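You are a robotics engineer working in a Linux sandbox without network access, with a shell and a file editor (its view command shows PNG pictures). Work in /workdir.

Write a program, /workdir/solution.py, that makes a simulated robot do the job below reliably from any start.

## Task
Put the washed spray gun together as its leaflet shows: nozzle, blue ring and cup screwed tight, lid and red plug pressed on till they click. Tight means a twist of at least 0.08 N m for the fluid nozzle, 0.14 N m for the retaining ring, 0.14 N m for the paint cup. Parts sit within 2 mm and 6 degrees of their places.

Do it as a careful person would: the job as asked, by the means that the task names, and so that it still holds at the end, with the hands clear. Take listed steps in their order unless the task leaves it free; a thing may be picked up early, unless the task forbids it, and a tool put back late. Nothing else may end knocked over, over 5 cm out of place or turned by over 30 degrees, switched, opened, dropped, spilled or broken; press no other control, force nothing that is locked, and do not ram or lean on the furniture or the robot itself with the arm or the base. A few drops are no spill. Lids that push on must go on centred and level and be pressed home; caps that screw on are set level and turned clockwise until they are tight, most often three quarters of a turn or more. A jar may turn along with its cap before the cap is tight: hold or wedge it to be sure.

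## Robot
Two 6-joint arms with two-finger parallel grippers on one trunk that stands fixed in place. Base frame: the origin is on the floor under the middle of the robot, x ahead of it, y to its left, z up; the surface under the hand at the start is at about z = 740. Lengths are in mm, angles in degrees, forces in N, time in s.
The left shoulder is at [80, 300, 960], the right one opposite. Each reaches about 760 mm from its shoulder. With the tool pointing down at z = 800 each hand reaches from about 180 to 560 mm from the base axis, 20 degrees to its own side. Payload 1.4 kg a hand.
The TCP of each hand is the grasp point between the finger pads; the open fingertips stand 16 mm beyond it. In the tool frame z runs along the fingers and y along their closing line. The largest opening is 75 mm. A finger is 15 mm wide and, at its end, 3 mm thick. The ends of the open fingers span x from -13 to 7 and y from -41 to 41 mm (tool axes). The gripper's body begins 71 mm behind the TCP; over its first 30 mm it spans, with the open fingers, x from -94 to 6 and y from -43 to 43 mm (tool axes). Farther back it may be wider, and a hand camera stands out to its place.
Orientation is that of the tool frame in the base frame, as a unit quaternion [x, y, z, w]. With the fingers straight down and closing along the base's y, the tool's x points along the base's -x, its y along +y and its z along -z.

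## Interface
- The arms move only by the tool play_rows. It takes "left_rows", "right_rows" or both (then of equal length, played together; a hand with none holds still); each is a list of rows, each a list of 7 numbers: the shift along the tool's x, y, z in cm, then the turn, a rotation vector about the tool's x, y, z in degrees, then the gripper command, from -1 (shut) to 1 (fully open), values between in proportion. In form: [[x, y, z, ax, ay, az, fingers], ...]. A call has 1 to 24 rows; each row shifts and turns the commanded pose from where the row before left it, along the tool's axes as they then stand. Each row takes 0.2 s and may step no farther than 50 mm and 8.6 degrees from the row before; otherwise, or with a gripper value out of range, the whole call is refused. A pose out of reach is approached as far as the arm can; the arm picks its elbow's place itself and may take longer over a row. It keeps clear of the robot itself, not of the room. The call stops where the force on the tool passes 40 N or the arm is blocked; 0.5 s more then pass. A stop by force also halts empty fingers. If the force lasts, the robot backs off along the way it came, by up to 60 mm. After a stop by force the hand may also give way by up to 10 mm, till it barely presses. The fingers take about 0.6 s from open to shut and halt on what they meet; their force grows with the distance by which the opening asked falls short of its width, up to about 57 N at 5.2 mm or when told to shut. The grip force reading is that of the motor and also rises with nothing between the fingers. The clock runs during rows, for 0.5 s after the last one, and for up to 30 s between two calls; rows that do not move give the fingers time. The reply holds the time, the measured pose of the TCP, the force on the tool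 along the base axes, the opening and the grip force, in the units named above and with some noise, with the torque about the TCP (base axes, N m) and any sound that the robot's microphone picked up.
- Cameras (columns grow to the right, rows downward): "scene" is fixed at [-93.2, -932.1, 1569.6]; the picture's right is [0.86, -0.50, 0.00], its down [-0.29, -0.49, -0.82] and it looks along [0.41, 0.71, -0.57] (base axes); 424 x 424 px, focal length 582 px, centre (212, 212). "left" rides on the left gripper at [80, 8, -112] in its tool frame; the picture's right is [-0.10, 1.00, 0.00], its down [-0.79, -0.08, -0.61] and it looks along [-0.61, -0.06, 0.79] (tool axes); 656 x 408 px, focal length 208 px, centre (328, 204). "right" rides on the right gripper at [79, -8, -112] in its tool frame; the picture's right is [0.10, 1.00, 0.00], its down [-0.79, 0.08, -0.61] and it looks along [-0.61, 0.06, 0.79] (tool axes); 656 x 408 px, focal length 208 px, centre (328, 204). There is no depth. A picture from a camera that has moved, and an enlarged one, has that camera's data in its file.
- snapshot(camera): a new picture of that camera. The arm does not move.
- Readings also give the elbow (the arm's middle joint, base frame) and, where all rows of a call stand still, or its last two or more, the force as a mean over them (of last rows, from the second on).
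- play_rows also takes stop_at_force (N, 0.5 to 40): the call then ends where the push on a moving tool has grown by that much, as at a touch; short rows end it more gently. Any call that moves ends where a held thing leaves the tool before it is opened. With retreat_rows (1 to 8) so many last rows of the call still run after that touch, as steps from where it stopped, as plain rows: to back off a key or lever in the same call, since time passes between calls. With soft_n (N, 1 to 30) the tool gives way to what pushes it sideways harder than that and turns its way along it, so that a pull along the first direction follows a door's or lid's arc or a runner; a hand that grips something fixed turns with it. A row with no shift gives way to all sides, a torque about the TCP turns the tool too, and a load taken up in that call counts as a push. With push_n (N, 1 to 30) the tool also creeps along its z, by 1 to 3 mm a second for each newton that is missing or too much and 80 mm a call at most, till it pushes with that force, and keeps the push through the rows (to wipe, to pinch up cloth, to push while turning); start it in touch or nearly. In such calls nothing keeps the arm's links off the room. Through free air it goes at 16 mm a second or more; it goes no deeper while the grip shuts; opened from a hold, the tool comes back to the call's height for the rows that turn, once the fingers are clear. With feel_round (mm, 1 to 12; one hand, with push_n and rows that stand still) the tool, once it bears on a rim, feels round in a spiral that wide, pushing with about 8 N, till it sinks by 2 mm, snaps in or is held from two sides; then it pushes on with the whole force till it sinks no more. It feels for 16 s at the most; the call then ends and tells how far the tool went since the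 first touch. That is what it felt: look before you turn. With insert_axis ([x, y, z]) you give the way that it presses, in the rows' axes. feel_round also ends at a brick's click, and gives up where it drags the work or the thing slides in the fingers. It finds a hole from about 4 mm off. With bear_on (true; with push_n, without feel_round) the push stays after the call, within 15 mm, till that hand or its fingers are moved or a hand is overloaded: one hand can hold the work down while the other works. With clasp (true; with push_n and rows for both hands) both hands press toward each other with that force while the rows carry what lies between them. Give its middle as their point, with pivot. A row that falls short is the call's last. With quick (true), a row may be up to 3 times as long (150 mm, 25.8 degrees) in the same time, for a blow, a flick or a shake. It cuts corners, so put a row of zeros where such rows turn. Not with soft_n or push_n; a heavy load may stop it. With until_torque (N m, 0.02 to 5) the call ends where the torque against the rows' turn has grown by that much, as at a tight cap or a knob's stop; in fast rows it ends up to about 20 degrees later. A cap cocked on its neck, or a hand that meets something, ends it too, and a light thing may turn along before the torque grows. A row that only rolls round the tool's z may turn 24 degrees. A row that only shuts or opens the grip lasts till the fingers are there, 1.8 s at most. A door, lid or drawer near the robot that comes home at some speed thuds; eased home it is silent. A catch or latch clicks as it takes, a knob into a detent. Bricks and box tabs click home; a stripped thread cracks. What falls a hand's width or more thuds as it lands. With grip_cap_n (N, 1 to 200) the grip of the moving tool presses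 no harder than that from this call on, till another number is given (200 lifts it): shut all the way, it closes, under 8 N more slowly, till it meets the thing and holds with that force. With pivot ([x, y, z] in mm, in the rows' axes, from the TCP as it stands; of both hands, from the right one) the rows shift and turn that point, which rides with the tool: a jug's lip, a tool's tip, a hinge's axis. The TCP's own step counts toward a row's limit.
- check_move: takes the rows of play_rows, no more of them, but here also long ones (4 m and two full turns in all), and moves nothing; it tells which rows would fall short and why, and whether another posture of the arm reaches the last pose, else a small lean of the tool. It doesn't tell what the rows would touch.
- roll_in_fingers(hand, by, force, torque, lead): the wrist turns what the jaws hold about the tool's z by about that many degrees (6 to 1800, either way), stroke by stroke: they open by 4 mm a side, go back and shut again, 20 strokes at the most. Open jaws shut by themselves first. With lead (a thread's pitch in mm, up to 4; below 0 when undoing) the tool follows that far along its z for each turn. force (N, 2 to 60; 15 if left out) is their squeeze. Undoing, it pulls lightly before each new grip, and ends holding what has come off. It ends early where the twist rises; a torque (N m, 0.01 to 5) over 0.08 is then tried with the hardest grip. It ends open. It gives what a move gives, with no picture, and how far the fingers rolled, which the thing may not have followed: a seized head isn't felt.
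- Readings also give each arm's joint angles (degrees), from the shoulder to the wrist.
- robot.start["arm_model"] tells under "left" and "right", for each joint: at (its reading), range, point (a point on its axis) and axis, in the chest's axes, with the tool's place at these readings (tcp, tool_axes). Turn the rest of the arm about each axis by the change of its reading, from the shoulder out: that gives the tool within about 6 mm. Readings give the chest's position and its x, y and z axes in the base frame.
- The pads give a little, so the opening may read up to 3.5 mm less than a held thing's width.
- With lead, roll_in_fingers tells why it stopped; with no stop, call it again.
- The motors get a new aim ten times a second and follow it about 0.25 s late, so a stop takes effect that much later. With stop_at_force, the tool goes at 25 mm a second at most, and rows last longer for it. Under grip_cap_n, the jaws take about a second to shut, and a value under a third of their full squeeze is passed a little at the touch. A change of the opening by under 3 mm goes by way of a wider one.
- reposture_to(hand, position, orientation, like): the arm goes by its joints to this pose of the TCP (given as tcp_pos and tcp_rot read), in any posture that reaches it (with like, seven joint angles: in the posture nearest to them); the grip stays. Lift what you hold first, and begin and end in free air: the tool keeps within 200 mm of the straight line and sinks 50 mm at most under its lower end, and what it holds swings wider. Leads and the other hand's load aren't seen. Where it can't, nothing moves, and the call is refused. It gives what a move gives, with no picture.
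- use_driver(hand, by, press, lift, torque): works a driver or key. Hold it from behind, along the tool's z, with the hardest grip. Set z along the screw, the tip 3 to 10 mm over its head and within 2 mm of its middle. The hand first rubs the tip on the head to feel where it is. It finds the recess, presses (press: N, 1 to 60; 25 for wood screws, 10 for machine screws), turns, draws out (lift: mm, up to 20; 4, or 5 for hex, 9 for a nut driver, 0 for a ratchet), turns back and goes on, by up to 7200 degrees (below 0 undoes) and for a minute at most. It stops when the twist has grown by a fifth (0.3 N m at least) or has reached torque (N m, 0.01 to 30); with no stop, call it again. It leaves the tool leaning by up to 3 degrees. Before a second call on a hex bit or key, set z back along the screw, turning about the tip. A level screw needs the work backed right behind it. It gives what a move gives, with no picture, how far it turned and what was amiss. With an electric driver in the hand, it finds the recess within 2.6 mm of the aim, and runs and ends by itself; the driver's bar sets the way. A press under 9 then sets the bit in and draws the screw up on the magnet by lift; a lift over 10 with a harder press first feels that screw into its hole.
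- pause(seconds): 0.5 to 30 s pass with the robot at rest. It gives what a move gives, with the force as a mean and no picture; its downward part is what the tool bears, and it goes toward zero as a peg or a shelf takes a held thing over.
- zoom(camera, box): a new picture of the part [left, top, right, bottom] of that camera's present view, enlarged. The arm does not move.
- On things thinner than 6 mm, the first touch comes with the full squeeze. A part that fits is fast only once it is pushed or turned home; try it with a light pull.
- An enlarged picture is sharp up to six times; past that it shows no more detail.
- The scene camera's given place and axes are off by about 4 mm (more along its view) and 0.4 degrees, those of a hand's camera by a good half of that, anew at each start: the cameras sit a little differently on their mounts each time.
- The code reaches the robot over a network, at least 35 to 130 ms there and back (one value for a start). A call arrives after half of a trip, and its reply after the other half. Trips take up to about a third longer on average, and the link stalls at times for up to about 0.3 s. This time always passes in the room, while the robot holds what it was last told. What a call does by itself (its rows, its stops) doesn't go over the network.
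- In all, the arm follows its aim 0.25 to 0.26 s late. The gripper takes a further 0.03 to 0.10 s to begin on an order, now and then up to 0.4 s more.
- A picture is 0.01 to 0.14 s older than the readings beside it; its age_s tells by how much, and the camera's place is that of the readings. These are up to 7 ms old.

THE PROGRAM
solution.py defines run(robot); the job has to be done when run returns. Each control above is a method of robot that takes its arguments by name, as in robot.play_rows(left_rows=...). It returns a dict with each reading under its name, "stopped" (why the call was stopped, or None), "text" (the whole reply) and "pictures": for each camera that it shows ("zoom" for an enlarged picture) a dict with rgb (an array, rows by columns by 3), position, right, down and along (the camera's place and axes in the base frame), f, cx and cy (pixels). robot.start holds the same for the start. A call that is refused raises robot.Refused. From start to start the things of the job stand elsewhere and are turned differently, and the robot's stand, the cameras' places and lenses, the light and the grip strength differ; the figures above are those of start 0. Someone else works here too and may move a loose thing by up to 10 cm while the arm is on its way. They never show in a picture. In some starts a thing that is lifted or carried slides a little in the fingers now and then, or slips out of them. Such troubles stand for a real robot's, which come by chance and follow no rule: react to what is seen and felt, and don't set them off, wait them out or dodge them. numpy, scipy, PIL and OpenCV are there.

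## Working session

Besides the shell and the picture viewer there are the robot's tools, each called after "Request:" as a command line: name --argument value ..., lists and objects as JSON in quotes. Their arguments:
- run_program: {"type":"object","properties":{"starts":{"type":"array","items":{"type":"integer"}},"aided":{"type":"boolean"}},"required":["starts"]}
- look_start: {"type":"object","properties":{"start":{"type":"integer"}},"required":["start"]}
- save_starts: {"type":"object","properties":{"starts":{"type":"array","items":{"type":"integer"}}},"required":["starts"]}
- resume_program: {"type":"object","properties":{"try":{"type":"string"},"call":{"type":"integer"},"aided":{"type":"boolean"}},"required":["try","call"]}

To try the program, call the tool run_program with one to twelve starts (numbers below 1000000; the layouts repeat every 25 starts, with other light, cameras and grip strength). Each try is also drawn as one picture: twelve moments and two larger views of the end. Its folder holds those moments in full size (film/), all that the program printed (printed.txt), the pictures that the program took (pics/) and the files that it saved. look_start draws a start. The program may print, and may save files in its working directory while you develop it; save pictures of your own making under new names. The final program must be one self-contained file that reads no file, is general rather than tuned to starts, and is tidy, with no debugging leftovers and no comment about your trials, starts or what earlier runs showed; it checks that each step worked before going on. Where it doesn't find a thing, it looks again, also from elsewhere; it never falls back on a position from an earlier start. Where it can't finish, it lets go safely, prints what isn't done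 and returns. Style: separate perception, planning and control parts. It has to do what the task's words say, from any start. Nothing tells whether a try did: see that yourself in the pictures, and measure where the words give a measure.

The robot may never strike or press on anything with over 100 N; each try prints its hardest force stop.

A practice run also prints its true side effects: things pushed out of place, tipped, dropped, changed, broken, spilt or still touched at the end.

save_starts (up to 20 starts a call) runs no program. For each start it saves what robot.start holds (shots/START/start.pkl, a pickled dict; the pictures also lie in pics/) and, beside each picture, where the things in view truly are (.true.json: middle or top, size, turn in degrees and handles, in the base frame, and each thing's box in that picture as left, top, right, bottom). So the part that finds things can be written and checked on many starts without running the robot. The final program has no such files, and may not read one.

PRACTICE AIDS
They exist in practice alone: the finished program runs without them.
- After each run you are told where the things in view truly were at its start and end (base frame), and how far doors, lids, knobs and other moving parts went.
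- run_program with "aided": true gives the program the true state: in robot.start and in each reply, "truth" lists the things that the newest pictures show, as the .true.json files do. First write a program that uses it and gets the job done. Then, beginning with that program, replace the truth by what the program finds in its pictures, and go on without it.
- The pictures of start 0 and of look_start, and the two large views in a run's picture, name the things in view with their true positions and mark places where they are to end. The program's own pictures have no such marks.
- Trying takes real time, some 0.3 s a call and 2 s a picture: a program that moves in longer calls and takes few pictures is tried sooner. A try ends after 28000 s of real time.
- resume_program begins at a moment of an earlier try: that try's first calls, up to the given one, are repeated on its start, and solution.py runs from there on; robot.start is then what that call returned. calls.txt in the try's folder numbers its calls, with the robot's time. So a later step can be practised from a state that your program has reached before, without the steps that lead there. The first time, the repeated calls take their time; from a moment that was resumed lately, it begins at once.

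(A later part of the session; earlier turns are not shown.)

```bash
cd /workdir && cat src/a_geom.py src/b_calib.py src/c_table.py
```

```text
"""Puts the spray gun together as its leaflet shows.

Lengths are in mm and angles in degrees, in the base frame unless said otherwise.
"""
import itertools
import re
from dataclasses import dataclass, field, replace

import cv2
import numpy as np
from scipy.sparse.csgraph import connected_components
from scipy.spatial import ConvexHull
from scipy.spatial.transform import Rotation

# =====================================================================================
# Geometry and kinematics
# =====================================================================================

UP = np.array([0.0, 0.0, 1.0])
RAD = np.pi / 180
HANDS = ("left", "right")
SIDE = {"left": 1.0, "right": -1.0}


def unit(v):
    v = np.asarray(v, float)
    return v / np.linalg.norm(v, axis=-1, keepdims=True)


def skew(v):
    """Cross-product matrices of one or many vectors."""
    v = np.asarray(v, float)
    s = np.zeros(v.shape[:-1] + (3, 3))
    s[..., 0, 1], s[..., 0, 2], s[..., 1, 2] = -v[..., 2], v[..., 1], -v[..., 0]
    return s - np.swapaxes(s, -1, -2)


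def turn(rotvec):
    """Rotation matrix of a rotation vector in degrees."""
    return cv2.Rodrigues(np.asarray(rotvec, float) * RAD)[0]


def rotvec(matrix):
    """Rotation vector, in degrees, of a rotation matrix."""
    return Rotation.from_matrix(matrix).as_rotvec(degrees=True)


def nearest_rotation(matrix):
    u, _, vt = np.linalg.svd(matrix)
    return u @ vt


def angle_between(a, b):
    return np.degrees(np.arccos(np.clip(unit(a) @ unit(b), -1, 1)))


def swing(a, b):
    """The least turn, as a rotation vector, that takes one direction to another."""
    return unit(np.cross(a, b) + [1e-9, 0, 0]) * angle_between(a, b)


def bearing(v):
    return np.degrees(np.arctan2(v[1], v[0]))


def wrap(angle, period=360.0):
    return (angle + period / 2) % period - period / 2


def level_way(heading):
    return np.array([np.cos(heading * RAD), np.sin(heading * RAD), 0.0])


@dataclass
class Pose:
    """A place p and axes R (columns)."""
    p: np.ndarray
    R: np.ndarray

    def __matmul__(self, other):
        return Pose(self.p + self.R @ other.p, self.R @ other.R)

    def inverse(self):
        return Pose(-self.R.T @ self.p, self.R.T)

    def out(self, points):
        """From this frame into its parent."""
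        return np.asarray(points, float) @ self.R.T + self.p

    def into(self, points):
        """From the parent into this frame."""
        return (np.asarray(points, float) - self.p) @ self.R

    def shifted(self, by):
        return Pose(self.p + by, self.R)

    def turned(self, by, about):
        r = turn(by)
        return Pose(about + r @ (self.p - about), r @ self.R)


def tool_axes(heading, lean, roll=0.0):
    """Fingers pointing down, leaned by `lean` toward `heading`; with no roll they close level."""
    down = np.diag([-1.0, 1.0, -1.0])
    return turn([0, 0, heading]) @ turn([0, -lean, 0]) @ down @ turn([0, 0, roll])


def tool_heading(tool):
    return bearing(np.cross(tool.R[:, 1], UP))


@dataclass
class Posture:
    """An arm at some joint angles: its tool, and a point on and the direction of each joint's axis."""
    tool: Pose
    points: np.ndarray
    axes: np.ndarray

    def jacobian(self, point=None):
        """Shift of a point on the tool (mm) and turn of the tool (degrees) per degree of each joint."""
        lever = (self.tool.p if point is None else point) - self.points
        return np.vstack([(skew(self.axes) @ lever[..., None])[..., 0].T * RAD, self.axes.T])

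    def weight(self):
        """Rough torque (N m) of the arm's own weight on each joint."""
        points = self.points
        centres = np.vstack([(points[[0, 1, 2, 4, 5]] + points[[0, 2, 3, 4, 5]]) / 2, self.tool.out([-40, 0, -100])])
        borne = np.triu(np.tile([0, 14.4, 9.6, 4.6, 3.9, 7.8], (6, 1)))
        lever = (borne @ centres - borne.sum(1)[:, None] * points) / 1000
        return self.axes[:, 1] * lever[:, 0] - self.axes[:, 0] * lever[:, 1]


class Chain:
    """The six joints of one arm, as the robot describes them."""
    USED = [0, 1, 3, 4, 5, 6]

    def __init__(self, start, hand):
        model = start["arm_model"][hand]
        chest = np.round(start["chest position"])
        self.at = np.array(model["at"])[self.USED]
        self.range = np.array(model["range"])[self.USED]
        self.home = Posture(Pose(np.array(model["tcp"]) + chest, nearest_rotation(np.array(model["tool_axes"]).T)),
                            np.array(model["point"])[self.USED] + chest, unit(np.array(model["axis"])[self.USED]))
        self.shoulder, self.crosses = self.home.points[0], skew(self.home.axes)

    def posture(self, q):
        home, angles = self.home, ((q - self.at) * RAD)[:, None, None]
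        links = np.tile(np.eye(4), (6, 1, 1))
        links[:, :3, :3] += np.sin(angles) * self.crosses + (1 - np.cos(angles)) * (self.crosses @ self.crosses)
        links[:, :3, 3] = home.points - (links[:, :3, :3] @ home.points[..., None])[..., 0]
        links = np.array(list(itertools.accumulate(links, np.matmul)))
        turns, shifts = links[:, :3, :3], links[:, :3, 3]
        return Posture(Pose(shifts[-1], turns[-1]) @ home.tool,
                       (turns @ home.points[..., None])[..., 0] + shifts, (turns @ home.axes[..., None])[..., 0])

    def pose(self, q):
        return self.posture(q).tool

    def solve(self, goal, guess, forward=None):
        """Joint angles near the guess that give this pose, or None. forward: the pose for given angles, if not the chain's own."""
        q = np.array(guess, float)
        for _ in range(24):
            posture = self.posture(q)
            tool = forward(q) if forward else posture.tool
            miss = np.r_[goal.p - tool.p, cv2.Rodrigues(goal.R @ tool.R.T)[0].ravel() / RAD]
            if np.abs(miss).max() < (0.02 if forward else 0.002):
                return q
            jac = posture.jacobian()
            step = np.linalg.solve(jac.T @ jac + 1e-3 * np.eye(6), jac.T @ miss)
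            q += step * min(1.0, 20 / np.abs(step).max())
        return None

    def margin(self, q):
        """How far the nearest joint is from its end."""
        return np.minimum(q - self.range[:, 0], self.range[:, 1] - q).min()


class ArmModel:
    """Where a hand and its camera truly are for given motor readings.

    Its parameters: six joint offsets, three compliances (shoulder, elbow, wrist), the play of the joints,
    a shift of the hand, and the shift and turn of the camera on its mount. The offsets come with a shift of
    their own, which keeps the TCP true at home. The joints make these shifts together, so they stray far
    from their readings when the arm is stretched.
    """
    PRIOR = np.r_[np.zeros(6), 0.035, 0.04, 0.3, 0.12, np.zeros(9)]
    SPREAD = np.r_[0.6, 0.6, 0.6, 3, 3, 3, 0.015, 0.025, 0.07, 0.04, 4, 4, 4, 2, 2, 2, 0.2, 0.2, 0.2]
    OF_JOINTS = 13      # so many of them bear on the joints

    def __init__(self, start, hand):
        self.chain = Chain(start, hand)
        self.given_mount = self.chain.home.tool.inverse() @ camera_pose(start["pictures"][hand])
        self.home_shifts = self.chain.home.jacobian()[:3]
        self.params = self.PRIOR.copy()
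        self.stand = Pose(np.zeros(3), np.eye(3))       # sets the robot upright over the bench
        self.trim = np.zeros(3)                         # a local correction, from the last look at the gun

    def error_basis(self, q, slack):
        """Joint errors per unit of each parameter. slack: where each link rests in its play, -1 to 1."""
        posture = self.chain.posture(q)
        load, shifts = posture.weight(), np.linalg.inv(posture.jacobian())[:, :3]
        held = np.tanh(load / 0.15)
        basis = np.hstack([np.eye(6) - shifts @ self.home_shifts, np.zeros((6, 4)), shifts])
        basis[1, 6], basis[2, 7], basis[3:, 8] = load[1], load[2], load[3:]
        basis[:, 9] = held + (1 - np.abs(held)) * slack * [1, 1, 1, 0.5, 0.5, 0.5]
        return basis

    def errors(self, q, slack=0.0):
        return self.error_basis(q, slack) @ self.params[:self.OF_JOINTS]

    def tool(self, q, slack=0.0):
        return (self.stand @ self.chain.pose(q + self.errors(q, slack))).shifted(self.trim)

    def joints(self, q):
        """A point on the axis of each joint."""
        return self.stand.out(self.chain.posture(q + self.errors(q)).points)

    def mount(self):
        shift, tilt = self.params[self.OF_JOINTS:].reshape(2, 3)
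        return Pose(self.given_mount.p + shift, turn(tilt) @ self.given_mount.R)

    def bend(self, q):
        """The angle of the elbow, read or true, whichever is the straighter."""
        return q[2] + min(self.errors(q)[2], 0)

    def motor_angles(self, goal, guess, slack=0.0):
        """The readings at which the tool truly has this pose, or None."""
        q = self.chain.solve(goal, guess, lambda q: self.tool(q, slack))
        return q if q is not None and self.bend(q) > 26 else None


def camera_pose(picture):
    axes = np.array([picture["right"], picture["down"], picture["along"]], float).T
    return Pose(np.array(picture["position"], float), nearest_rotation(axes))


@dataclass
class View:
    """A picture of a hand's camera, with the state of the arm that took it."""
    rgb: np.ndarray
    f: float
    centre: np.ndarray
    hand: str
    q: np.ndarray
    slack: np.ndarray
    opening: float
    tool: Pose = None
    camera: Pose = None
    foreign: tuple = None       # the pose and opening of the other hand, where that is in the picture

    def project(self, points):
        """Pixels and depths of points."""
        local = self.camera.into(points)
        depth = np.maximum(local[..., 2:], 1e-6)
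        return self.f * local[..., :2] / depth + self.centre, local[..., 2]

    def rays(self, pixels):
        xy = (np.asarray(pixels, float) - self.centre) / self.f
        return unit(np.concatenate([xy, np.ones_like(xy[..., :1])], -1)) @ self.camera.R.T

    def redraw(self, image, plane, size, smoothing=cv2.INTER_LINEAR):
        """A picture of this view on another plane; zero where it shows nothing. plane: the way from the camera for (column, row, 1)."""
        lens = np.array([[self.f, 0, self.centre[0]], [0, self.f, self.centre[1]], [0, 0, 1]])
        mapping = lens @ self.camera.R.T @ plane
        drawn = cv2.warpPerspective(image, mapping, size, flags=smoothing | cv2.WARP_INVERSE_MAP)
        rows, columns = np.ogrid[:size[1], :size[0]]
        drawn[mapping[2, 0] * columns + mapping[2, 1] * rows + mapping[2, 2] < 20] = 0
        return drawn

    def shows(self, pixels, border=0):
        height, width = self.rgb.shape[:2]
        u, v = pixels[..., 0], pixels[..., 1]
        return (u >= border) & (v >= border) & (u <= width - 1 - border) & (v <= height - 1 - border)


def box_corners(x, y, z):
    return np.array([[a, b, c] for a in x for b in y for c in z], float)


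FINGER_SECTIONS = ((16, -6.5, 7, 2.6), (-6, -26, 7, 8.5), (-58, -70, 7, 40), (-72, -70, 7, 40))    # z, x from, x to, thickness
FINGER_CORNER = np.array([7.0, 0.0, 16.0])      # the lowest point of the fingers when the hand leans


def hand_solids(opening):
    """Convex pieces of the gripper, in the tool frame: the tips and roots of the fingers, and the body."""
    solids = []
    for sections in (FINGER_SECTIONS[:2], FINGER_SECTIONS[1:]):
        for side in (1, -1):
            solids.append(np.array([(x, side * (opening / 2 + y), z) for z, low, high, thick in sections
                                    for x, y in ((low, 0), (high, 0), (low + thick / 8, thick), (high - thick / 3, thick))]))
    return solids + [box_corners((-94, 6), (-45, 45), (-69, -101)), box_corners((-78, -10), (-34, 34), (-100, -190))]


def hand_mask(view, grow):
    """True where the camera's own hand may cover the picture, grown by so many pixels."""
    mask = np.zeros(view.rgb.shape[:2], np.uint8)
    for solid in hand_solids(view.opening):
        pixels = np.clip(view.project(view.tool.out(solid))[0], -2e4, 2e4)
        cv2.fillConvexPoly(mask, cv2.convexHull(np.round(pixels).astype(np.int32)), 1)
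    return cv2.dilate(mask, np.ones((2 * grow + 1,) * 2, np.uint8)) > 0


# =====================================================================================
# Perception: calibration of the arms from their own pictures
# =====================================================================================

def level_features(view):
    """Features of a picture, found after redrawing it as a level camera facing the bench would see it."""
    f, size = 400.0, (650, 820)
    facing = turn([0, 35, 0]) @ np.array([[0, 0, 1], [-1, 0, 0], [0, -1, 0.0]])
    layers = np.dstack([cv2.cvtColor(view.rgb, cv2.COLOR_RGB2GRAY), 255 * np.uint8(~hand_mask(view, 6))])
    sift = cv2.SIFT_create(nfeatures=1200, contrastThreshold=0.015)
    level, descriptors = [], []
    for corner in ((-size[0], -size[1] / 2), (0, -size[1] / 2)):       # half by half, which takes less memory
        plane = facing @ np.array([[1, 0, corner[0]], [0, 1, corner[1]], [0, 0, f]])
        grey, free = cv2.split(view.redraw(layers, plane, size, cv2.INTER_CUBIC))
        found = {k.pt: k for k in sift.detect(grey, cv2.erode(np.uint8(free > 127), np.ones((11, 11), np.uint8))) if 2.2 < k.size < 20}
        for k in found.values():
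            k.angle = 0
        if found:
            keys, described = sift.compute(grey, list(found.values()))
            level += [np.add(k.pt, corner) - 0.25 for k in keys]
            descriptors += list(described)
    if len(level) < 20:
        return None
    rays = unit(np.c_[level, np.full(len(level), f)] @ facing.T)
    return np.array(level), view.project(view.camera.p + rays)[0], np.array(descriptors)


def match_tracks(views):
    """Sightings (view, point, u, v) of points that three or more views show."""
    features = [level_features(view) for view in views]
    parent = {}

    def root(key):
        while parent.setdefault(key, key) != key:
            parent[key] = key = parent[parent[key]]
        return key

    for i, a in enumerate(features):
        for j, b in enumerate(features[:i]):
            if a is None or b is None:
                continue
            gap = (a[2] ** 2).sum(1)[:, None] + (b[2] ** 2).sum(1) - 2 * a[2] @ b[2].T
            best, second = np.partition(gap, 1, axis=1)[:, :2].T
            other = gap.argmin(1)
            mine = np.flatnonzero((best < 0.6 * second) & (best < 230 ** 2) & (gap.argmin(0)[other] == np.arange(len(gap))))
            for _ in range(3):      # one flat surface after another
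                if len(mine) < 10:
                    break
                _, fits = cv2.findHomography(a[0][mine], b[0][other[mine]], cv2.RANSAC, 2.5)
                if fits is None or fits.sum() < 9:
                    break
                for k in mine[fits[:, 0] > 0]:
                    first, last = root((i, k)), root((j, other[k]))
                    parent[first] = last
                mine = mine[fits[:, 0] == 0]
    groups = {}
    for key in list(parent):
        groups.setdefault(root(key), []).append(key)
    tracks = [t for t in groups.values() if len(t) >= 3 and len({i for i, _ in t}) == len(t)]
    return np.array([(i, n, *features[i][1][k]) for n, track in enumerate(tracks) for i, k in track]).reshape(-1, 4)


def meeting_points(origins, rays, index, count):
    """For each index, the point nearest to its rays; drawn gently to half a metre along them."""
    across = np.eye(3) * (1 + 1e-3) - rays[:, :, None] * rays[:, None, :]
    lhs, rhs = np.zeros((count, 3, 3)), np.zeros((count, 3))
    np.add.at(lhs, index, across)
    np.add.at(rhs, index, (across @ (origins + 500 * rays)[..., None])[..., 0])
    return np.linalg.solve(lhs, rhs[..., None])[..., 0]


def calibrate(models, views, sightings):
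    """Fits the arm models to the sightings by bundle adjustment and puts the views in their true places.

    Returns the points and each sighting's miss in pixels.
    """
    seen_in, index, pixels = sightings[:, 0].astype(int), sightings[:, 1].astype(int), sightings[:, 2:]
    count, size = index.max() + 1, len(ArmModel.PRIOR)
    origins = np.array([v.camera.p for v in views])[seen_in]
    points = meeting_points(origins, np.array([views[i].rays(px) for i, px in zip(seen_in, pixels)]), index, count)
    prior = np.r_[ArmModel.PRIOR, ArmModel.PRIOR, np.zeros(6 * len(views))]
    spread = np.r_[ArmModel.SPREAD, ArmModel.SPREAD, np.tile([0.07, 0.03, 0.03, 0.04, 0.07, 0.07], len(views))]
    state = prior.copy()
    f = np.array([v.f for v in views])[seen_in]
    centre = np.array([v.centre for v in views])[seen_in]
    rounds = 22
    for step in range(rounds + 1):
        link = np.zeros((6 * len(views), len(state)))       # camera motion per unknown
        for n, hand in enumerate(HANDS):
            models[hand].params = state[n * size:(n + 1) * size].copy()
        for i, view in enumerate(views):
            model, first, own = models[view.hand], HANDS.index(view.hand) * size, 2 * size + 6 * i
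            posture = model.chain.posture(view.q + model.errors(view.q, view.slack) + state[own:own + 6])
            view.tool = posture.tool
            view.camera = view.tool @ model.mount()
            jac, last = posture.jacobian(view.camera.p), first + ArmModel.OF_JOINTS
            rows = link[6 * i:6 * i + 6]
            rows[:, own:own + 6] = jac
            rows[:, first:last] = jac @ model.error_basis(view.q, view.slack)
            rows[:3, last:last + 3] = rows[3:, last + 3:last + 6] = view.tool.R
        axes = np.array([v.camera.R for v in views])[seen_in]
        offset = points[index] - np.array([v.camera.p for v in views])[seen_in]
        local = np.einsum("nij,ni->nj", axes, offset)
        depth = np.maximum(local[:, 2:], 20)
        miss = f[:, None] * local[:, :2] / depth + centre - pixels
        if step == rounds:
            return points, np.linalg.norm(miss, axis=1)
        weight = 1 / (1 + (miss ** 2).sum(1) / max(0.4, 25 * 0.7 ** step) ** 2) / max(0.35, 5 * 0.7 ** step) ** 2
        by_point = np.concatenate([np.tile(np.eye(2), (len(f), 1, 1)), -(local[:, :2] / depth)[..., None]], 2)
        by_point = (f[:, None] / depth)[..., None] * by_point @ axes.transpose(0, 2, 1)
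        by_camera = np.concatenate([-by_point, by_point @ skew(offset) * RAD], 2)
        wp, wc = (j.transpose(0, 2, 1) * weight[:, None, None] for j in (by_point, by_camera))
        h_point, g_point = np.tile(np.eye(3) * 2e-5, (count, 1, 1)), np.zeros((count, 3))
        h_camera, g_camera = np.zeros((len(views), 6, len(views), 6)), np.zeros((len(views), 6))
        mixed = np.zeros((len(views), 6, count, 3))
        np.add.at(h_point, index, wp @ by_point)
        np.add.at(g_point, index, (wp @ miss[..., None])[..., 0])
        np.add.at(h_camera, (seen_in, slice(None), seen_in), wc @ by_camera)
        np.add.at(g_camera, seen_in, (wc @ miss[..., None])[..., 0])
        mixed[seen_in, :, index] = wc @ by_point
        mixed = mixed.reshape(-1, count, 3)
        inverse = np.linalg.inv(h_point)
        through = np.einsum("cpi,pij->cpj", mixed, inverse).reshape(len(mixed), -1)
        reduced = h_camera.reshape(len(mixed), -1) - through @ mixed.reshape(len(mixed), -1).T
        pull = spread ** -2.0
        pull[2 * size:] /= 1 + (state[2 * size:] / (2.5 * spread[2 * size:])) ** 2      # a lone odd view counts little
        gradient = link.T @ (g_camera.ravel() - through @ g_point.ravel()) + (state - prior) * pull
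        change = -np.linalg.solve(link.T @ reduced @ link + np.diag(pull), gradient)
        state += change
        points = points - (inverse @ (g_point + np.einsum("cpi,c->pi", mixed, link @ change))[..., None])[..., 0]


def firm_points(views, sightings, points, misses):
    """The points whose places the sightings fix to a few millimetres."""
    index = sightings[:, 1].astype(int)
    offsets = points[index] - np.array([view.camera.p for view in views])[sightings[:, 0].astype(int)]
    rays, weights = unit(offsets), (misses < 1) * (views[0].f / 0.3) ** 2 / (offsets ** 2).sum(1)
    information = np.zeros((len(points), 3, 3))
    np.add.at(information, index, (np.eye(3) - rays[:, :, None] * rays[:, None]) * weights[:, None, None])
    return points[(np.linalg.eigvalsh(information)[:, 0] > 3.0 ** -2) & (np.bincount(index, misses > 1) < 0.2 * np.bincount(index))]


# =====================================================================================
# Perception: the table top
# =====================================================================================

class Grid:
    """Level cells over the part of the bench that the arms can reach."""

    def __init__(self, cell, x=(230, 800), y=(-480, 480)):
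        self.cell, self.origin = cell, np.array([x[0], y[0]], float)
        self.shape = int(np.ptp(x) / cell), int(np.ptp(y) / cell)
        self.places = self.place(np.dstack(np.indices(self.shape)))

    def place(self, index):
        return self.origin + self.cell * np.asarray(index, float)

    def lay(self, view, image, z):
        """What a picture of the view shows at the cells at this height; zero where it shows nothing."""
        corner = np.array([*self.origin, z]) - view.camera.p
        return view.redraw(image, np.array([[0, self.cell, 0], [self.cell, 0, 0], corner]).T, self.shape[::-1])


def tones(rgb):
    """Colours as logarithms: red against green, blue against green, and brightness."""
    red, green, blue = np.moveaxis(np.log(rgb.astype(np.float32) + 8), -1, 0)
    return np.stack([red - green, blue - green, (red + green + blue) / 3], -1)


class Palette:
    """How one camera renders colours: grey is taken from its own hand, the brightness from the table."""

    def __init__(self, views, table):
        grid = Grid(8, x=(280, 620), y=(-350, 350))
        laid = np.vstack([grid.lay(v, np.dstack([tones(v.rgb), np.float32(~hand_mask(v, 5))]), table).reshape(-1, 4) for v in views])
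        samples = laid[laid[:, 3] > 0.99, :3]
        usual = np.median(samples, 0)
        for _ in range(5):
            usual = np.median(samples[(np.abs(samples - usual) < [0.1, 0.1, 0.5]).all(1)], 0)
        hand = np.vstack([v.rgb[hand_mask(v, 0)] for v in views[::3]])
        grey = np.median(tones(hand[hand.mean(1) > np.median(hand)]), 0)
        self.zero = np.array([grey[0], grey[1], usual[2]], np.float32)
        self.table = usual - self.zero

    def tones(self, view):
        return tones(view.rgb) - self.zero


def fit_table(views, palettes, guess):
    """The plane on which the grain of the table agrees between the views: its height at the origin, and its two slopes."""
    grid, tile = Grid(2, x=(260, 700), y=(-400, 400)), 20
    grains = []
    for view in views:
        colours = palettes[view.hand].tones(view)
        like = (np.abs(cv2.GaussianBlur(colours, (0, 0), 1) - palettes[view.hand].table) < [0.15, 0.15, 0.5]).all(2)
        bare = cv2.erode(np.float32(like & ~hand_mask(view, 5)), np.ones((5, 5)))
        grains.append(np.dstack([colours[..., 2], bare]))
    heights, agreement = guess + np.arange(-30, 31, 2.0), []
    for z in heights:
        total = squares = count = 0
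        for view, grain in zip(views, grains):
            shade, bare = cv2.split(grid.lay(view, grain, z))
            bare = np.float32(bare > 0.99)
            smooth = cv2.GaussianBlur(shade * bare, (0, 0), 3) / (cv2.GaussianBlur(bare, (0, 0), 3) + 1e-3)
            fine = np.tanh((shade - smooth) * bare / 0.03)
            total, squares, count = total + fine, squares + fine ** 2, count + bare
        agreement.append(cv2.resize((total ** 2 - squares) / (count * (count - 1) + 20), None, fx=1 / tile, fy=1 / tile, interpolation=cv2.INTER_AREA).ravel())
    agreement = np.array(agreement)
    best = np.clip(agreement.argmax(0), 1, len(heights) - 2)
    below, here, above = (agreement[best + k, np.arange(len(best))] for k in (-1, 0, 1))
    sharpness = np.maximum(2 * here - below - above, 1e-6)
    z = heights[best] + np.clip((above - below) / sharpness, -1, 1)
    terms = np.c_[np.ones(len(z)), grid.places[tile // 2::tile, tile // 2::tile].reshape(-1, 2)]
    plane = np.array([np.median(z), 0, 0])
    for scale in (8, 5, 3, 2, 1.5, 1, 1):
        weight = np.sqrt(np.minimum(sharpness, np.median(sharpness))) / (1 + ((z - terms @ plane) / scale) ** 2)
        plane = np.linalg.lstsq(terms * weight[:, None], z * weight, rcond=None)[0]
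    return plane


def levelling(plane, pivot):
    """The turn about a point of the table that makes the table level, and the table's height then."""
    point = np.array([*pivot, plane[0] + plane[1:] @ pivot])
    return upright(np.zeros(3)).turned(swing([-plane[1], -plane[2], 1], UP), point), point[2]
```

```bash
cd /workdir && cat src/d_fit.py src/e_parts.py
```

```text
# =====================================================================================
# Perception: fitting the outline of a shape to pictures
# =====================================================================================

@dataclass(eq=False)
class Shape:
    """A turned body: its cross-section as (radius, height) corners, going out and up round the solid.

    rims names the corners that show as edges, soft those that show only in outline; lines are further straight edges; blocks are
    boxes (low corner, high corner) that stand on it. Its edges repeat every `period` degrees.
    """
    profile: list
    rims: tuple
    soft: tuple = ()
    lines: np.ndarray = field(default_factory=lambda: np.zeros((0, 2, 3)))
    blocks: tuple = ()
    period: float = 0.0
    plain: tuple = ()       # sides of the profile whose outline is not to be used

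    CELL = 0.1

    def __post_init__(self):
        self.profile = np.array(self.profile, float)
        corners = np.vstack([self.profile[:, 1:], np.reshape(self.blocks, (-1, 3))[:, 2:], self.lines.reshape(-1, 3)[:, 2:]])
        self.radius = max(self.profile[:, 0].max(), np.linalg.norm(self.lines[..., :2], axis=-1).max(initial=0))
        self.bottom, self.top = corners.min(), corners.max()
        self.middle = np.array([0, 0, (self.bottom + self.top) / 2])
        self.reach = np.hypot(self.radius, (self.top - self.bottom) / 2)
        cells = np.round((self.profile - [0, self.bottom]) / self.CELL).astype(np.int32) + [0, 1]
        self.solid = np.zeros(cells.max(0)[::-1] + 3, np.uint8)
        cv2.fillPoly(self.solid, [cells], 1)
        self.core = cv2.erode(self.solid, np.ones((5, 5), np.uint8))

    def contains(self, local, core=False):
        table = self.core if core else self.solid
        row = np.clip(np.round((local[..., 2] - self.bottom) / self.CELL).astype(int) + 1, 0, len(table) - 1)
        column = np.minimum(np.round(np.hypot(local[..., 0], local[..., 1]) / self.CELL).astype(int), table.shape[1] - 1)
        inside = table[row, column] > 0
        for low, high in self.blocks:
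            inside |= ((local > np.add(low, 0.2 * core)) & (local < np.subtract(high, 0.2 * core))).all(-1)
        return inside

    def distance(self, local):
        """From points in the shape's frame to its turned body; negative inside."""
        flat = np.c_[np.hypot(local[:, 0], local[:, 1]), local[:, 2]][:, None] - self.profile
        sides = np.roll(self.profile, -1, 0) - self.profile
        along = np.clip((flat * sides).sum(2) / (sides ** 2).sum(1), 0, 1)
        gap = np.linalg.norm(flat - along[..., None] * sides, axis=2).min(1)
        return np.where(self.contains(local), -gap, gap)

    def hides(self, local, eye, core=False):
        """Which points, in the shape's frame, lie behind it as seen from the eye."""
        way = unit(eye - local)
        nearest = ((self.middle - local) * way).sum(-1)
        steps = np.maximum(nearest - self.reach, 0.3)[:, None] + np.linspace(0, 2 * self.reach, 120)
        return self.contains(local[:, None] + way[:, None] * steps[..., None], core).any(1)

    def outline(self, eye, spacing):
        """Points and directions of the edges that the eye, in the shape's frame, sees."""
        points, ways = [], []
        sides = np.roll(self.profile, -1, 0) - self.profile
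        for n, (r, z) in enumerate(self.profile):
            a = np.linspace(0, 2 * np.pi, max(12, int(2 * np.pi * r / spacing)), endpoint=False)
            if n not in self.rims:      # a soft corner shows only where the surface turns away from the eye
                out = eye[0] * np.cos(a) + eye[1] * np.sin(a) - r
                facing = [dz * out - dr * (eye[2] - z) > 0 for dr, dz in sides[[n - 1, n]]]
                a = a[(facing[0] != facing[1]) & (n in self.soft)]
            points.append(np.c_[r * np.cos(a), r * np.sin(a), np.full(len(a), z)])
            ways.append(np.c_[-np.sin(a), np.cos(a), np.zeros(len(a))])
        lines = list(self.lines)
        for n, ((r0, z0), (r1, z1)) in enumerate(zip(self.profile, self.profile[1:])):
            if z1 - z0 > 0.5 and n not in self.plain:
                cosine = (r0 + (r1 - r0) / (z1 - z0) * (eye[2] - z0)) / max(np.hypot(*eye[:2]), 1e-6)
                for a in np.arctan2(eye[1], eye[0]) + np.array([1, -1]) * np.arccos(cosine) if abs(cosine) < 0.95 else ():
                    lines.append(np.array([[r * np.cos(a), r * np.sin(a), z] for r, z in ((r0, z0), (r1, z1))]))
        for a, b in lines:
            count = max(1, int(np.linalg.norm(b - a) / spacing))
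            points.append(a + (b - a) * ((np.arange(count) + 0.5) / count)[:, None])
            ways.append(np.tile(unit(b - a), (count, 1)))
        points, ways = np.vstack(points), np.vstack(ways)
        seen = ~self.hides(points, eye, core=True)
        return points[seen], ways[seen]


@dataclass(eq=False)
class Body:
    shape: Shape
    pose: Pose

    @property
    def middle(self):
        return self.pose.out(self.shape.middle)

    @property
    def axis(self):
        return self.pose.R[:, 2]

    @property
    def yaw(self):
        return bearing(self.pose.R[:, 0])

    @property
    def tilt(self):
        return angle_between(self.axis, UP)

    @property
    def lies(self):
        return self.tilt > 45

    @property
    def lowest(self):
        """The height of its lowest point."""
        return self.pose.p[2] + (self.shape.profile @ [-np.sin(self.tilt * RAD), self.axis[2]]).min()

    def shifted(self, by):
        return Body(self.shape, self.pose.shifted(by))

    def turned(self, by):
        return Body(self.shape, self.pose.turned(by, self.middle))

    def turns(self, axis, angles):
        return [self.turned(axis * angle) for angle in angles]

    def spins(self, step=7.5):
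        """The body in all its turns about its own axis that look different."""
        return self.turns(self.axis, np.arange(0, max(self.shape.period, 1), step))


class Stack:
    """Bodies that sit on one another and are fitted as one shape."""
    period = 0.0

    def __init__(self, members):
        self.members = members
        self.bottom = min(m.pose.p[2] + m.shape.bottom for m in members)
        self.top = max(m.pose.p[2] + m.shape.top for m in members)
        self.radius = max(m.shape.radius for m in members)
        self.middle = np.array([0, 0, (self.bottom + self.top) / 2])
        self.reach = np.hypot(self.radius, (self.top - self.bottom) / 2)

    def hides(self, local, eye, core=False, but=None):
        hidden = np.zeros(len(local), bool)
        for m in self.members:
            if m is not but:
                hidden |= m.shape.hides(m.pose.into(local), m.pose.into(eye), core)
        return hidden

    def outline(self, eye, spacing):
        points, ways = [], []
        for m in self.members:
            local, along = m.shape.outline(m.pose.into(eye), spacing)
            seen = ~self.hides(m.pose.out(local), eye, core=True, but=m)
            points.append(m.pose.out(local[seen]))
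            ways.append(along[seen] @ m.pose.R.T)
        return np.vstack(points), np.vstack(ways)


def upright(place, yaw=0.0):
    return Pose(np.array(place, float), turn([0, 0, yaw]))


def hand_hides(tool, opening, eye, points, clearance=1.0):
    """Which points a hand hides from the eye."""
    hidden = np.zeros(len(points), bool)
    local, eye = tool.into(points), tool.into(eye)
    for solid in hand_solids(opening):
        faces = ConvexHull(solid).equations
        at_eye, at_point = faces[:, :3] @ eye + faces[:, 3] - clearance, local @ faces[:, :3].T + faces[:, 3] - clearance
        with np.errstate(divide="ignore", invalid="ignore"):
            crossing = at_eye / (at_eye - at_point)
        enters = np.where(at_eye > 0, np.where(at_point > 0, np.inf, crossing), 0).max(1)
        leaves = np.where((at_eye <= 0) & (at_point > 0), crossing, 1).min(1)
        hidden |= enters < leaves
    return hidden


def in_sight(view, points, others=()):
    """Which points are in the picture, hidden neither by a hand nor by these other bodies."""
    pixels, depth = view.project(points)
    seen = (depth > 20) & view.shows(pixels, 3)
    for tool, opening in [(view.tool, view.opening)] + [view.foreign] * bool(view.foreign):
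        seen &= ~hand_hides(tool, opening, view.camera.p, points)
    for other in others:
        seen &= ~other.shape.hides(other.pose.into(points), other.pose.into(view.camera.p))
    return seen


def seen_outline(view, body, spacing, others=()):
    """The body's edge points in the base frame that the view shows, their pixels and the edge normals there."""
    local, ways = body.shape.outline(body.pose.into(view.camera.p), spacing)
    points = body.pose.out(local)
    pixels, depth = view.project(points)
    along = view.project(points + 0.05 * ways @ body.pose.R.T)[0] - pixels
    keep = in_sight(view, points, others) & (np.linalg.norm(along, axis=1) > 0.01 * view.f / np.abs(depth))
    along = unit(along[keep])
    return points[keep], pixels[keep], np.c_[along[:, 1], -along[:, 0]]


def toned(view, blur):
    """The picture with its dark tones spread, smoothed."""
    return cv2.GaussianBlur(np.sqrt(view.rgb.astype(np.float32) + 6), (0, 0), blur)


def sample(image, pixels):
    return cv2.remap(image, pixels.astype(np.float32), None, cv2.INTER_LINEAR, borderMode=cv2.BORDER_REPLICATE)


class EdgeMap:
    """How strongly an edge of each direction runs through each place of a view, from 0 to 1."""
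    BINS = 12

    def __init__(self, view, shrink):
        self.shrink = max(1.0, shrink)
        image = toned(view, 0.7 * self.shrink)
        size = (np.array(image.shape[1::-1]) / self.shrink).astype(int)
        image = sample(image, np.dstack(np.meshgrid(np.arange(size[0]), np.arange(size[1]))) * self.shrink)
        gx, gy = (cv2.Sobel(image, -1, dx, 1 - dx, scale=1 / 8) for dx in (1, 0))
        across = [np.linalg.norm(gx * np.cos(a) + gy * np.sin(a), axis=2) for a in np.arange(self.BINS) * np.pi / self.BINS]
        faint = max(0.12, 3 * np.percentile(across[0], 40))
        maps = []
        for n in range(self.BINS):
            clean = np.maximum(across[n] - 1.5 * across[(n + self.BINS // 2) % self.BINS], 0)
            maps.append(np.pad(clean / (clean + faint), 1))
        self.maps = np.array(maps)

    def response(self, pixels, normals, moves):
        """The summed response of an outline under each of these moves (pixels)."""
        bins = np.round(np.arctan2(normals[:, 1], normals[:, 0]) / np.pi * self.BINS).astype(int) % self.BINS
        steps, index = np.unique(np.round(moves / self.shrink) @ [1, 1j], return_inverse=True)
        cells = np.round(pixels / self.shrink + np.c_[steps.real, steps.imag][:, None]).astype(int) + 1
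        cells = np.clip(cells, 0, np.array(self.maps.shape[:0:-1]) - 1)
        return self.maps[bins, cells[..., 1], cells[..., 0]].sum(1)[index]


def best_places(views, bodies, spans, others=(), fineness=28):
    """The trial bodies, each moved by up to the spans along x, y and z to where its outline meets the most edges; the best first."""
    cell = float(np.clip(bodies[0].shape.reach, 10, 28)) / fineness
    maps = [EdgeMap(view, cell * view.f / max(view.project(bodies[0].middle)[1], 20)) for view in views]
    shifts = np.stack(np.meshgrid(*[cell * np.arange(-int(span / cell), int(span / cell) + 1) for span in spans]), -1).reshape(-1, 3)
    far = ((shifts / (np.array(spans) + 1e-6)) ** 2).sum(1)
    shifts, far = shifts[far <= 1], far[far <= 1]
    found = []
    for body in bodies:
        scores = -0.03 * far
        for view, edges in zip(views, maps):
            _, pixels, normals = seen_outline(view, body, min(2.5 * cell, 3), others)
            moves = view.project(body.middle + shifts)[0] - view.project(body.middle)[0]
            scores += edges.response(pixels, normals, moves) / max(len(pixels), 20) / len(views)
        found.append((scores.max(), body.shifted(shifts[scores.argmax()])))
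    return [body for _, body in sorted(found, key=lambda pair: -pair[0])]


def search(views, bodies, spans, others=()):
    return best_places(views, bodies, spans, others)[0]


def edge_candidates(image, pixels, normals, reach, width):
    """For each outline point, the offsets along its normal and the strengths of its three best edges."""
    offsets = np.arange(-np.ceil(reach) - 1.5, np.ceil(reach) + 2, 0.5)
    line = pixels[:, None] + normals[:, None] * offsets[:, None]
    along = np.c_[-normals[:, 1], normals[:, 0]][:, None]
    colours = sum(sample(image, line + along * s * width) for s in (-1, -0.5, 0, 0.5, 1)) / 5
    slope = np.linalg.norm(colours[:, 2:] - colours[:, :-2], axis=2)
    before, here, after = slope[:, :-2], slope[:, 1:-1], slope[:, 2:]
    peaks = np.where((here > before) & (here >= after), here, 0)
    top = np.argsort(-peaks, axis=1)[:, :3]
    before, here, after, peaks = (np.take_along_axis(a, top, 1) for a in (before, here, after, peaks))
    finer = 0.25 * (after - before) / np.maximum(2 * here - before - after, 1e-6)
    faint = max(0.05, 2.5 * np.percentile(slope, 30))
    return offsets[2:-2][top] + np.clip(finer, -0.25, 0.25), peaks ** 2 / (peaks ** 2 + faint ** 2)


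@dataclass
class Fit:
    body: Body
    support: float      # the share of the outline that lies on edges
    count: int          # how many outline points were in sight


def refine(views, body, spread, others=(), reach=1.5):
    """Moves the body till its outline lies on the views' edges.

    spread: how far its middle may shift along x, y, z and it may turn about its own axes. reach: how far to look for edges.
    """
    first = body
    firmness = np.diag((np.array(spread, float) * [1, 1, 1, 1, 1, bool(body.shape.period)] + 1e-3) ** -2)
    firmness[3:, 3:] = body.pose.R @ firmness[3:, 3:] @ body.pose.R.T
    spacing = float(np.clip(body.shape.reach / 30, 0.35, 1.0))
    scales = [view.f / max(view.project(body.middle)[1], 20) for view in views]
    images = [toned(view, float(np.clip(0.13 * scale, 0.7, 1.2))) for view, scale in zip(views, scales)]
    for wide in (reach, 0.6 * reach, 0.6, 0.45):
        rows, offsets, strengths, tolerance = [], [], [], []
        for view, image, scale in zip(views, images, scales):
            points, pixels, normals = seen_outline(view, body, spacing, others)
            if len(points) == 0:
                continue
            local = view.camera.into(points)
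            pull = np.c_[normals, -(normals * local[:, :2]).sum(1) / local[:, 2]] / local[:, 2:] @ view.camera.R.T * view.f / scale
            rows.append(np.c_[pull, np.cross(points - body.middle, pull) * RAD])
            found, strength = edge_candidates(image, pixels, normals, max(wide * scale, 2), 0.5 * spacing * scale)
            offsets.append(found / scale)
            strengths.append(strength)
            tolerance.append(np.full(len(points), max(0.12, 0.45 / scale)))
        if sum(map(len, rows)) < 10:
            return Fit(first, 0.0, 0)
        votes = np.concatenate([np.full(len(r), 1 / max(len(r), 50)) for r in rows])     # each view counts alike
        rows, offsets, strengths, tolerance = (np.concatenate(a) for a in (rows, offsets, strengths, tolerance))
        so_far = np.r_[body.middle - first.middle, rotvec(body.pose.R @ first.pose.R.T)]
        change = np.zeros(6)
        for share in (0.6, 0.45, 0.33, 0.25, 0.18, 0.18):
            sigma = np.maximum(tolerance, share * wide)[:, None]
            likely = strengths * np.exp(-0.5 * ((offsets - (rows @ change)[:, None]) / sigma) ** 2)
            weights = likely / (likely.sum(1, keepdims=True) + 0.15) / (3 * sigma) ** 2
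            information = rows.T @ (rows * weights.sum(1)[:, None]) + firmness
            change = np.linalg.solve(information, rows.T @ (weights * offsets).sum(1) - firmness @ so_far)
        body = body.turned(change[3:]).shifted(change[:3])
    near = np.abs(offsets - (rows @ change)[:, None]) < 2 * tolerance[:, None]
    return Fit(body, float(np.average((strengths * near).max(1), weights=votes)), len(rows))


# =====================================================================================
# The spray gun and its parts
# =====================================================================================

def hexagon_edges(across_flats, height):
    """Edges of a hexagonal prism with two of its corners on the x axis."""
    angles = np.radians(np.arange(0, 420, 60))
    corners = np.c_[np.cos(angles), np.sin(angles)] * across_flats / np.sqrt(3)
    level = [[[*corners[i], z], [*corners[i + 1], z]] for i in range(6) for z in (0, height)]
    return np.array(level + [[[*corner, 0], [*corner, height]] for corner in corners[:6]])


def horn_edges(foot, top, half_width, low, high):
    """Edges of two horns on the x axis; foot and top are their spans along it."""
    edges = []
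    for s in (1, -1):
        for y in (half_width, -half_width):
            edges += [[(s * a, y, low), (s * b, y, high)] for a, b in zip(foot, top)]
            edges.append([(s * x, y, high) for x in top])
        edges += [[(s * x, half_width, high), (s * x, -half_width, high)] for x in top]
    return np.array(edges, float)


@dataclass
class Blob:
    """The bulk of a thing as it looks from afar: a drum or tube of one colour."""
    colour: str
    radius: float
    low: float
    high: float
    hole: float = 0.0


# The two places on the gun that take parts; heights count from their tops.
HEAD = Shape([(0, -43), (14, -43), (18, -34.8), (18, -22.5), (16.8, -20.7), (7, -20.7), (7, -9.5), (5.8, -8.1), (3.7, -8.1), (3.7, -2), (3, 0), (0, 0)],
             rims=(2, 3, 4, 7, 10), plain=(1, 8))
INLET = Shape([(0, -30.5), (10.5, -30.5), (10.5, -12.2), (6.9, -12.2), (6.9, -2), (6.2, 0), (5.1, 0), (4.6, -0.5), (4.6, -14), (0, -14)],
              rims=(1, 2, 5, 6))
HEAD_BLOB, INLET_BLOB = Blob("steel", 15, -70, -18), Blob("yellow", 8, -32, -6)
HEAD_HEIGHT = 181.0                 # of the gun on its stand
INLET_FROM_HEAD = (85.0, -52.5)     # how far aside and how much higher


@dataclass(eq=False)
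class Part:
    """A loose part. Heights on it count from its lowest point, heights on the gun from the top of its place."""
    name: str
    shape: Shape
    blob: Blob
    place: str
    width: float        # where the fingers take it
    pinch: float        # the height of the fingers' lowest corner on it
    squeeze: float      # N
    entry: float        # where it first meets what it goes on or into
    rest: float         # how far it can be lowered
    seat: float         # where it ends
    fit: str = "set"    # set, screw or press
    torque: float = 0.0                 # N m; well over what makes it tight, since friction blurs the reading
    holder: tuple = ()                  # how high it stands in its holder, and the height of that holder
    lying: tuple = (90,)                # the tilts at which it can rest after a fall

    @property
    def feet(self):
        """The heights above the table at which it may stand."""
        return [*self.holder[:1], 0.0]

    @property
    def blob_feet(self):
        """The same for its blob, which may also lie."""
        return self.feet + [self.shape.radius - (self.blob.low + self.blob.high) / 2] * bool(self.lying)

    @property
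    def highest_pinch(self):
        corners = self.shape.profile
        return max(self.pinch, corners[corners[:, 0] > self.width / 2 - 0.3, 1].max() - 4.5)

    @property
    def by_flats(self):
        return self.shape.period == 60

    @property
    def lined_up(self):
        """Whether it has to stand in line with the gun."""
        return self.shape.period == 180


PARTS = {part.name: part for part in (      # in the leaflet's order
    Part("gasket", Shape([(7.3, 0), (16.5, 0), (16.5, 3.6), (16.3, 3.8), (8.1, 3.8), (7.3, 3.2)], rims=(1, 3, 4)),
         Blob("white", 15, 0, 4, hole=8), "head", width=33, pinch=-2.5, squeeze=8, entry=-8, rest=-17.5, seat=-20.7,
         holder=(16, 8), lying=()),
    Part("baffle", Shape([(7.5, 0), (16.5, 0), (16.5, 8.2), (16.1, 8.6), (8, 8.6), (7.5, 8.1)], rims=(1, 3, 4)),
         Blob("black", 15, 0, 8), "head", width=33, pinch=1.8, squeeze=15, entry=-8, rest=-16.7, seat=-16.7, lying=()),
    Part("nozzle", Shape([(3.9, 0), (9.4, 0), (9.4, 10), (8.5, 10), (8.5, 12), (1.25, 20.2), (1.25, 22.4), (0, 22.4), (0, 9), (3.9, 9)],
                         rims=(0, 3, 6), lines=hexagon_edges(19, 10), period=60, plain=(1,)),
         Blob("steel", 8, 2, 14), "head", width=19, pinch=2.5, squeeze=20, entry=0, rest=-5, seat=-8.1,
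         fit="screw", torque=0.3, lying=(90, 124)),
    Part("air cap", Shape([(2.1, 0), (16.5, 0), (16.5, 4), (14.4, 4), (14.4, 20.2), (11.8, 24), (2.1, 24)], rims=(1, 2, 5, 6), soft=(4,),
                          lines=horn_edges((7.5, 13.4), (10.9, 13.2), 3.4, 24, 34.3), period=180,
                          blocks=(((8.3, -3.4, 24), (13.2, 3.4, 34.3)), ((-13.2, -3.4, 24), (-8.3, 3.4, 34.3)))),
         Blob("yellow", 13, 2, 25), "head", width=28.6, pinch=6, squeeze=15, entry=4, rest=-8.1, seat=-8.1, lying=(98,)),
    Part("ring", Shape([(18.5, 0), (21.2, 0), (22, 2.2), (22, 18.1), (19.35, 24), (14.8, 24), (14.8, 20.4), (18.5, 20.4)], rims=(0, 1, 4, 5), soft=(2, 3)),
         Blob("blue", 20, 2, 22), "head", width=44, pinch=4, squeeze=20, entry=6, rest=-20.6, seat=-24.4, fit="screw", torque=0.42),
    Part("filter", Shape([(0, 0), (2.9, 0), (4.25, 2.4), (4.25, 11), (6, 11), (6, 26), (4.3, 28), (0, 28)], rims=(4, 6), soft=(1, 2)),
         Blob("yellow", 5, 12, 27), "inlet", width=12, pinch=14, squeeze=10, entry=0, rest=-11, seat=-11, holder=(11, 22)),
    Part("cup", Shape([(9, 0), (11, 0), (11, 14.3), (25, 32.3), (25, 85), (23.3, 85), (23.3, 32.3), (9, 14.3)], rims=(0, 1, 4, 5), soft=(3,)),
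         Blob("steel", 23, 35, 83), "inlet", width=50, pinch=45, squeeze=40, entry=0, rest=-8.6, seat=-12.2,
         fit="screw", torque=0.42, holder=(8, 22)),
    Part("strainer", Shape([(0, 0), (20, 0), (21.5, 2), (21.5, 12), (25, 12), (25, 21), (18.9, 21), (18.9, 2), (0, 2)], rims=(2, 4, 5, 6)),
         Blob("green", 24, 8, 20, hole=17), "inlet", width=50, pinch=13.5, squeeze=12, entry=72.8, rest=60.8, seat=60.8, lying=()),
    Part("lid", Shape([(25.5, 0), (28.5, 0), (28.5, 15.9), (26, 18.5), (7, 18.5), (7, 22), (3.9, 22), (3, 21), (3, 15), (25.5, 15)],
                      rims=(1, 2, 3, 4, 5, 6)),
         Blob("black", 26, 0, 17), "inlet", width=57, pinch=3, squeeze=25, entry=81.8, rest=67.8, seat=66.4, fit="press", lying=()),
    Part("plug", Shape([(0, 0), (1.8, 0), (2.9, 1.5), (2.9, 6), (6.85, 6), (6.85, 16.7), (5.5, 18.1), (0, 18.1)], rims=(4, 6), soft=(2,)),
         Blob("red", 6, 7, 17), "inlet", width=14, pinch=8, squeeze=20, entry=88.4, rest=83.4, seat=82.4, fit="press", holder=(6, 12)),
)}
```

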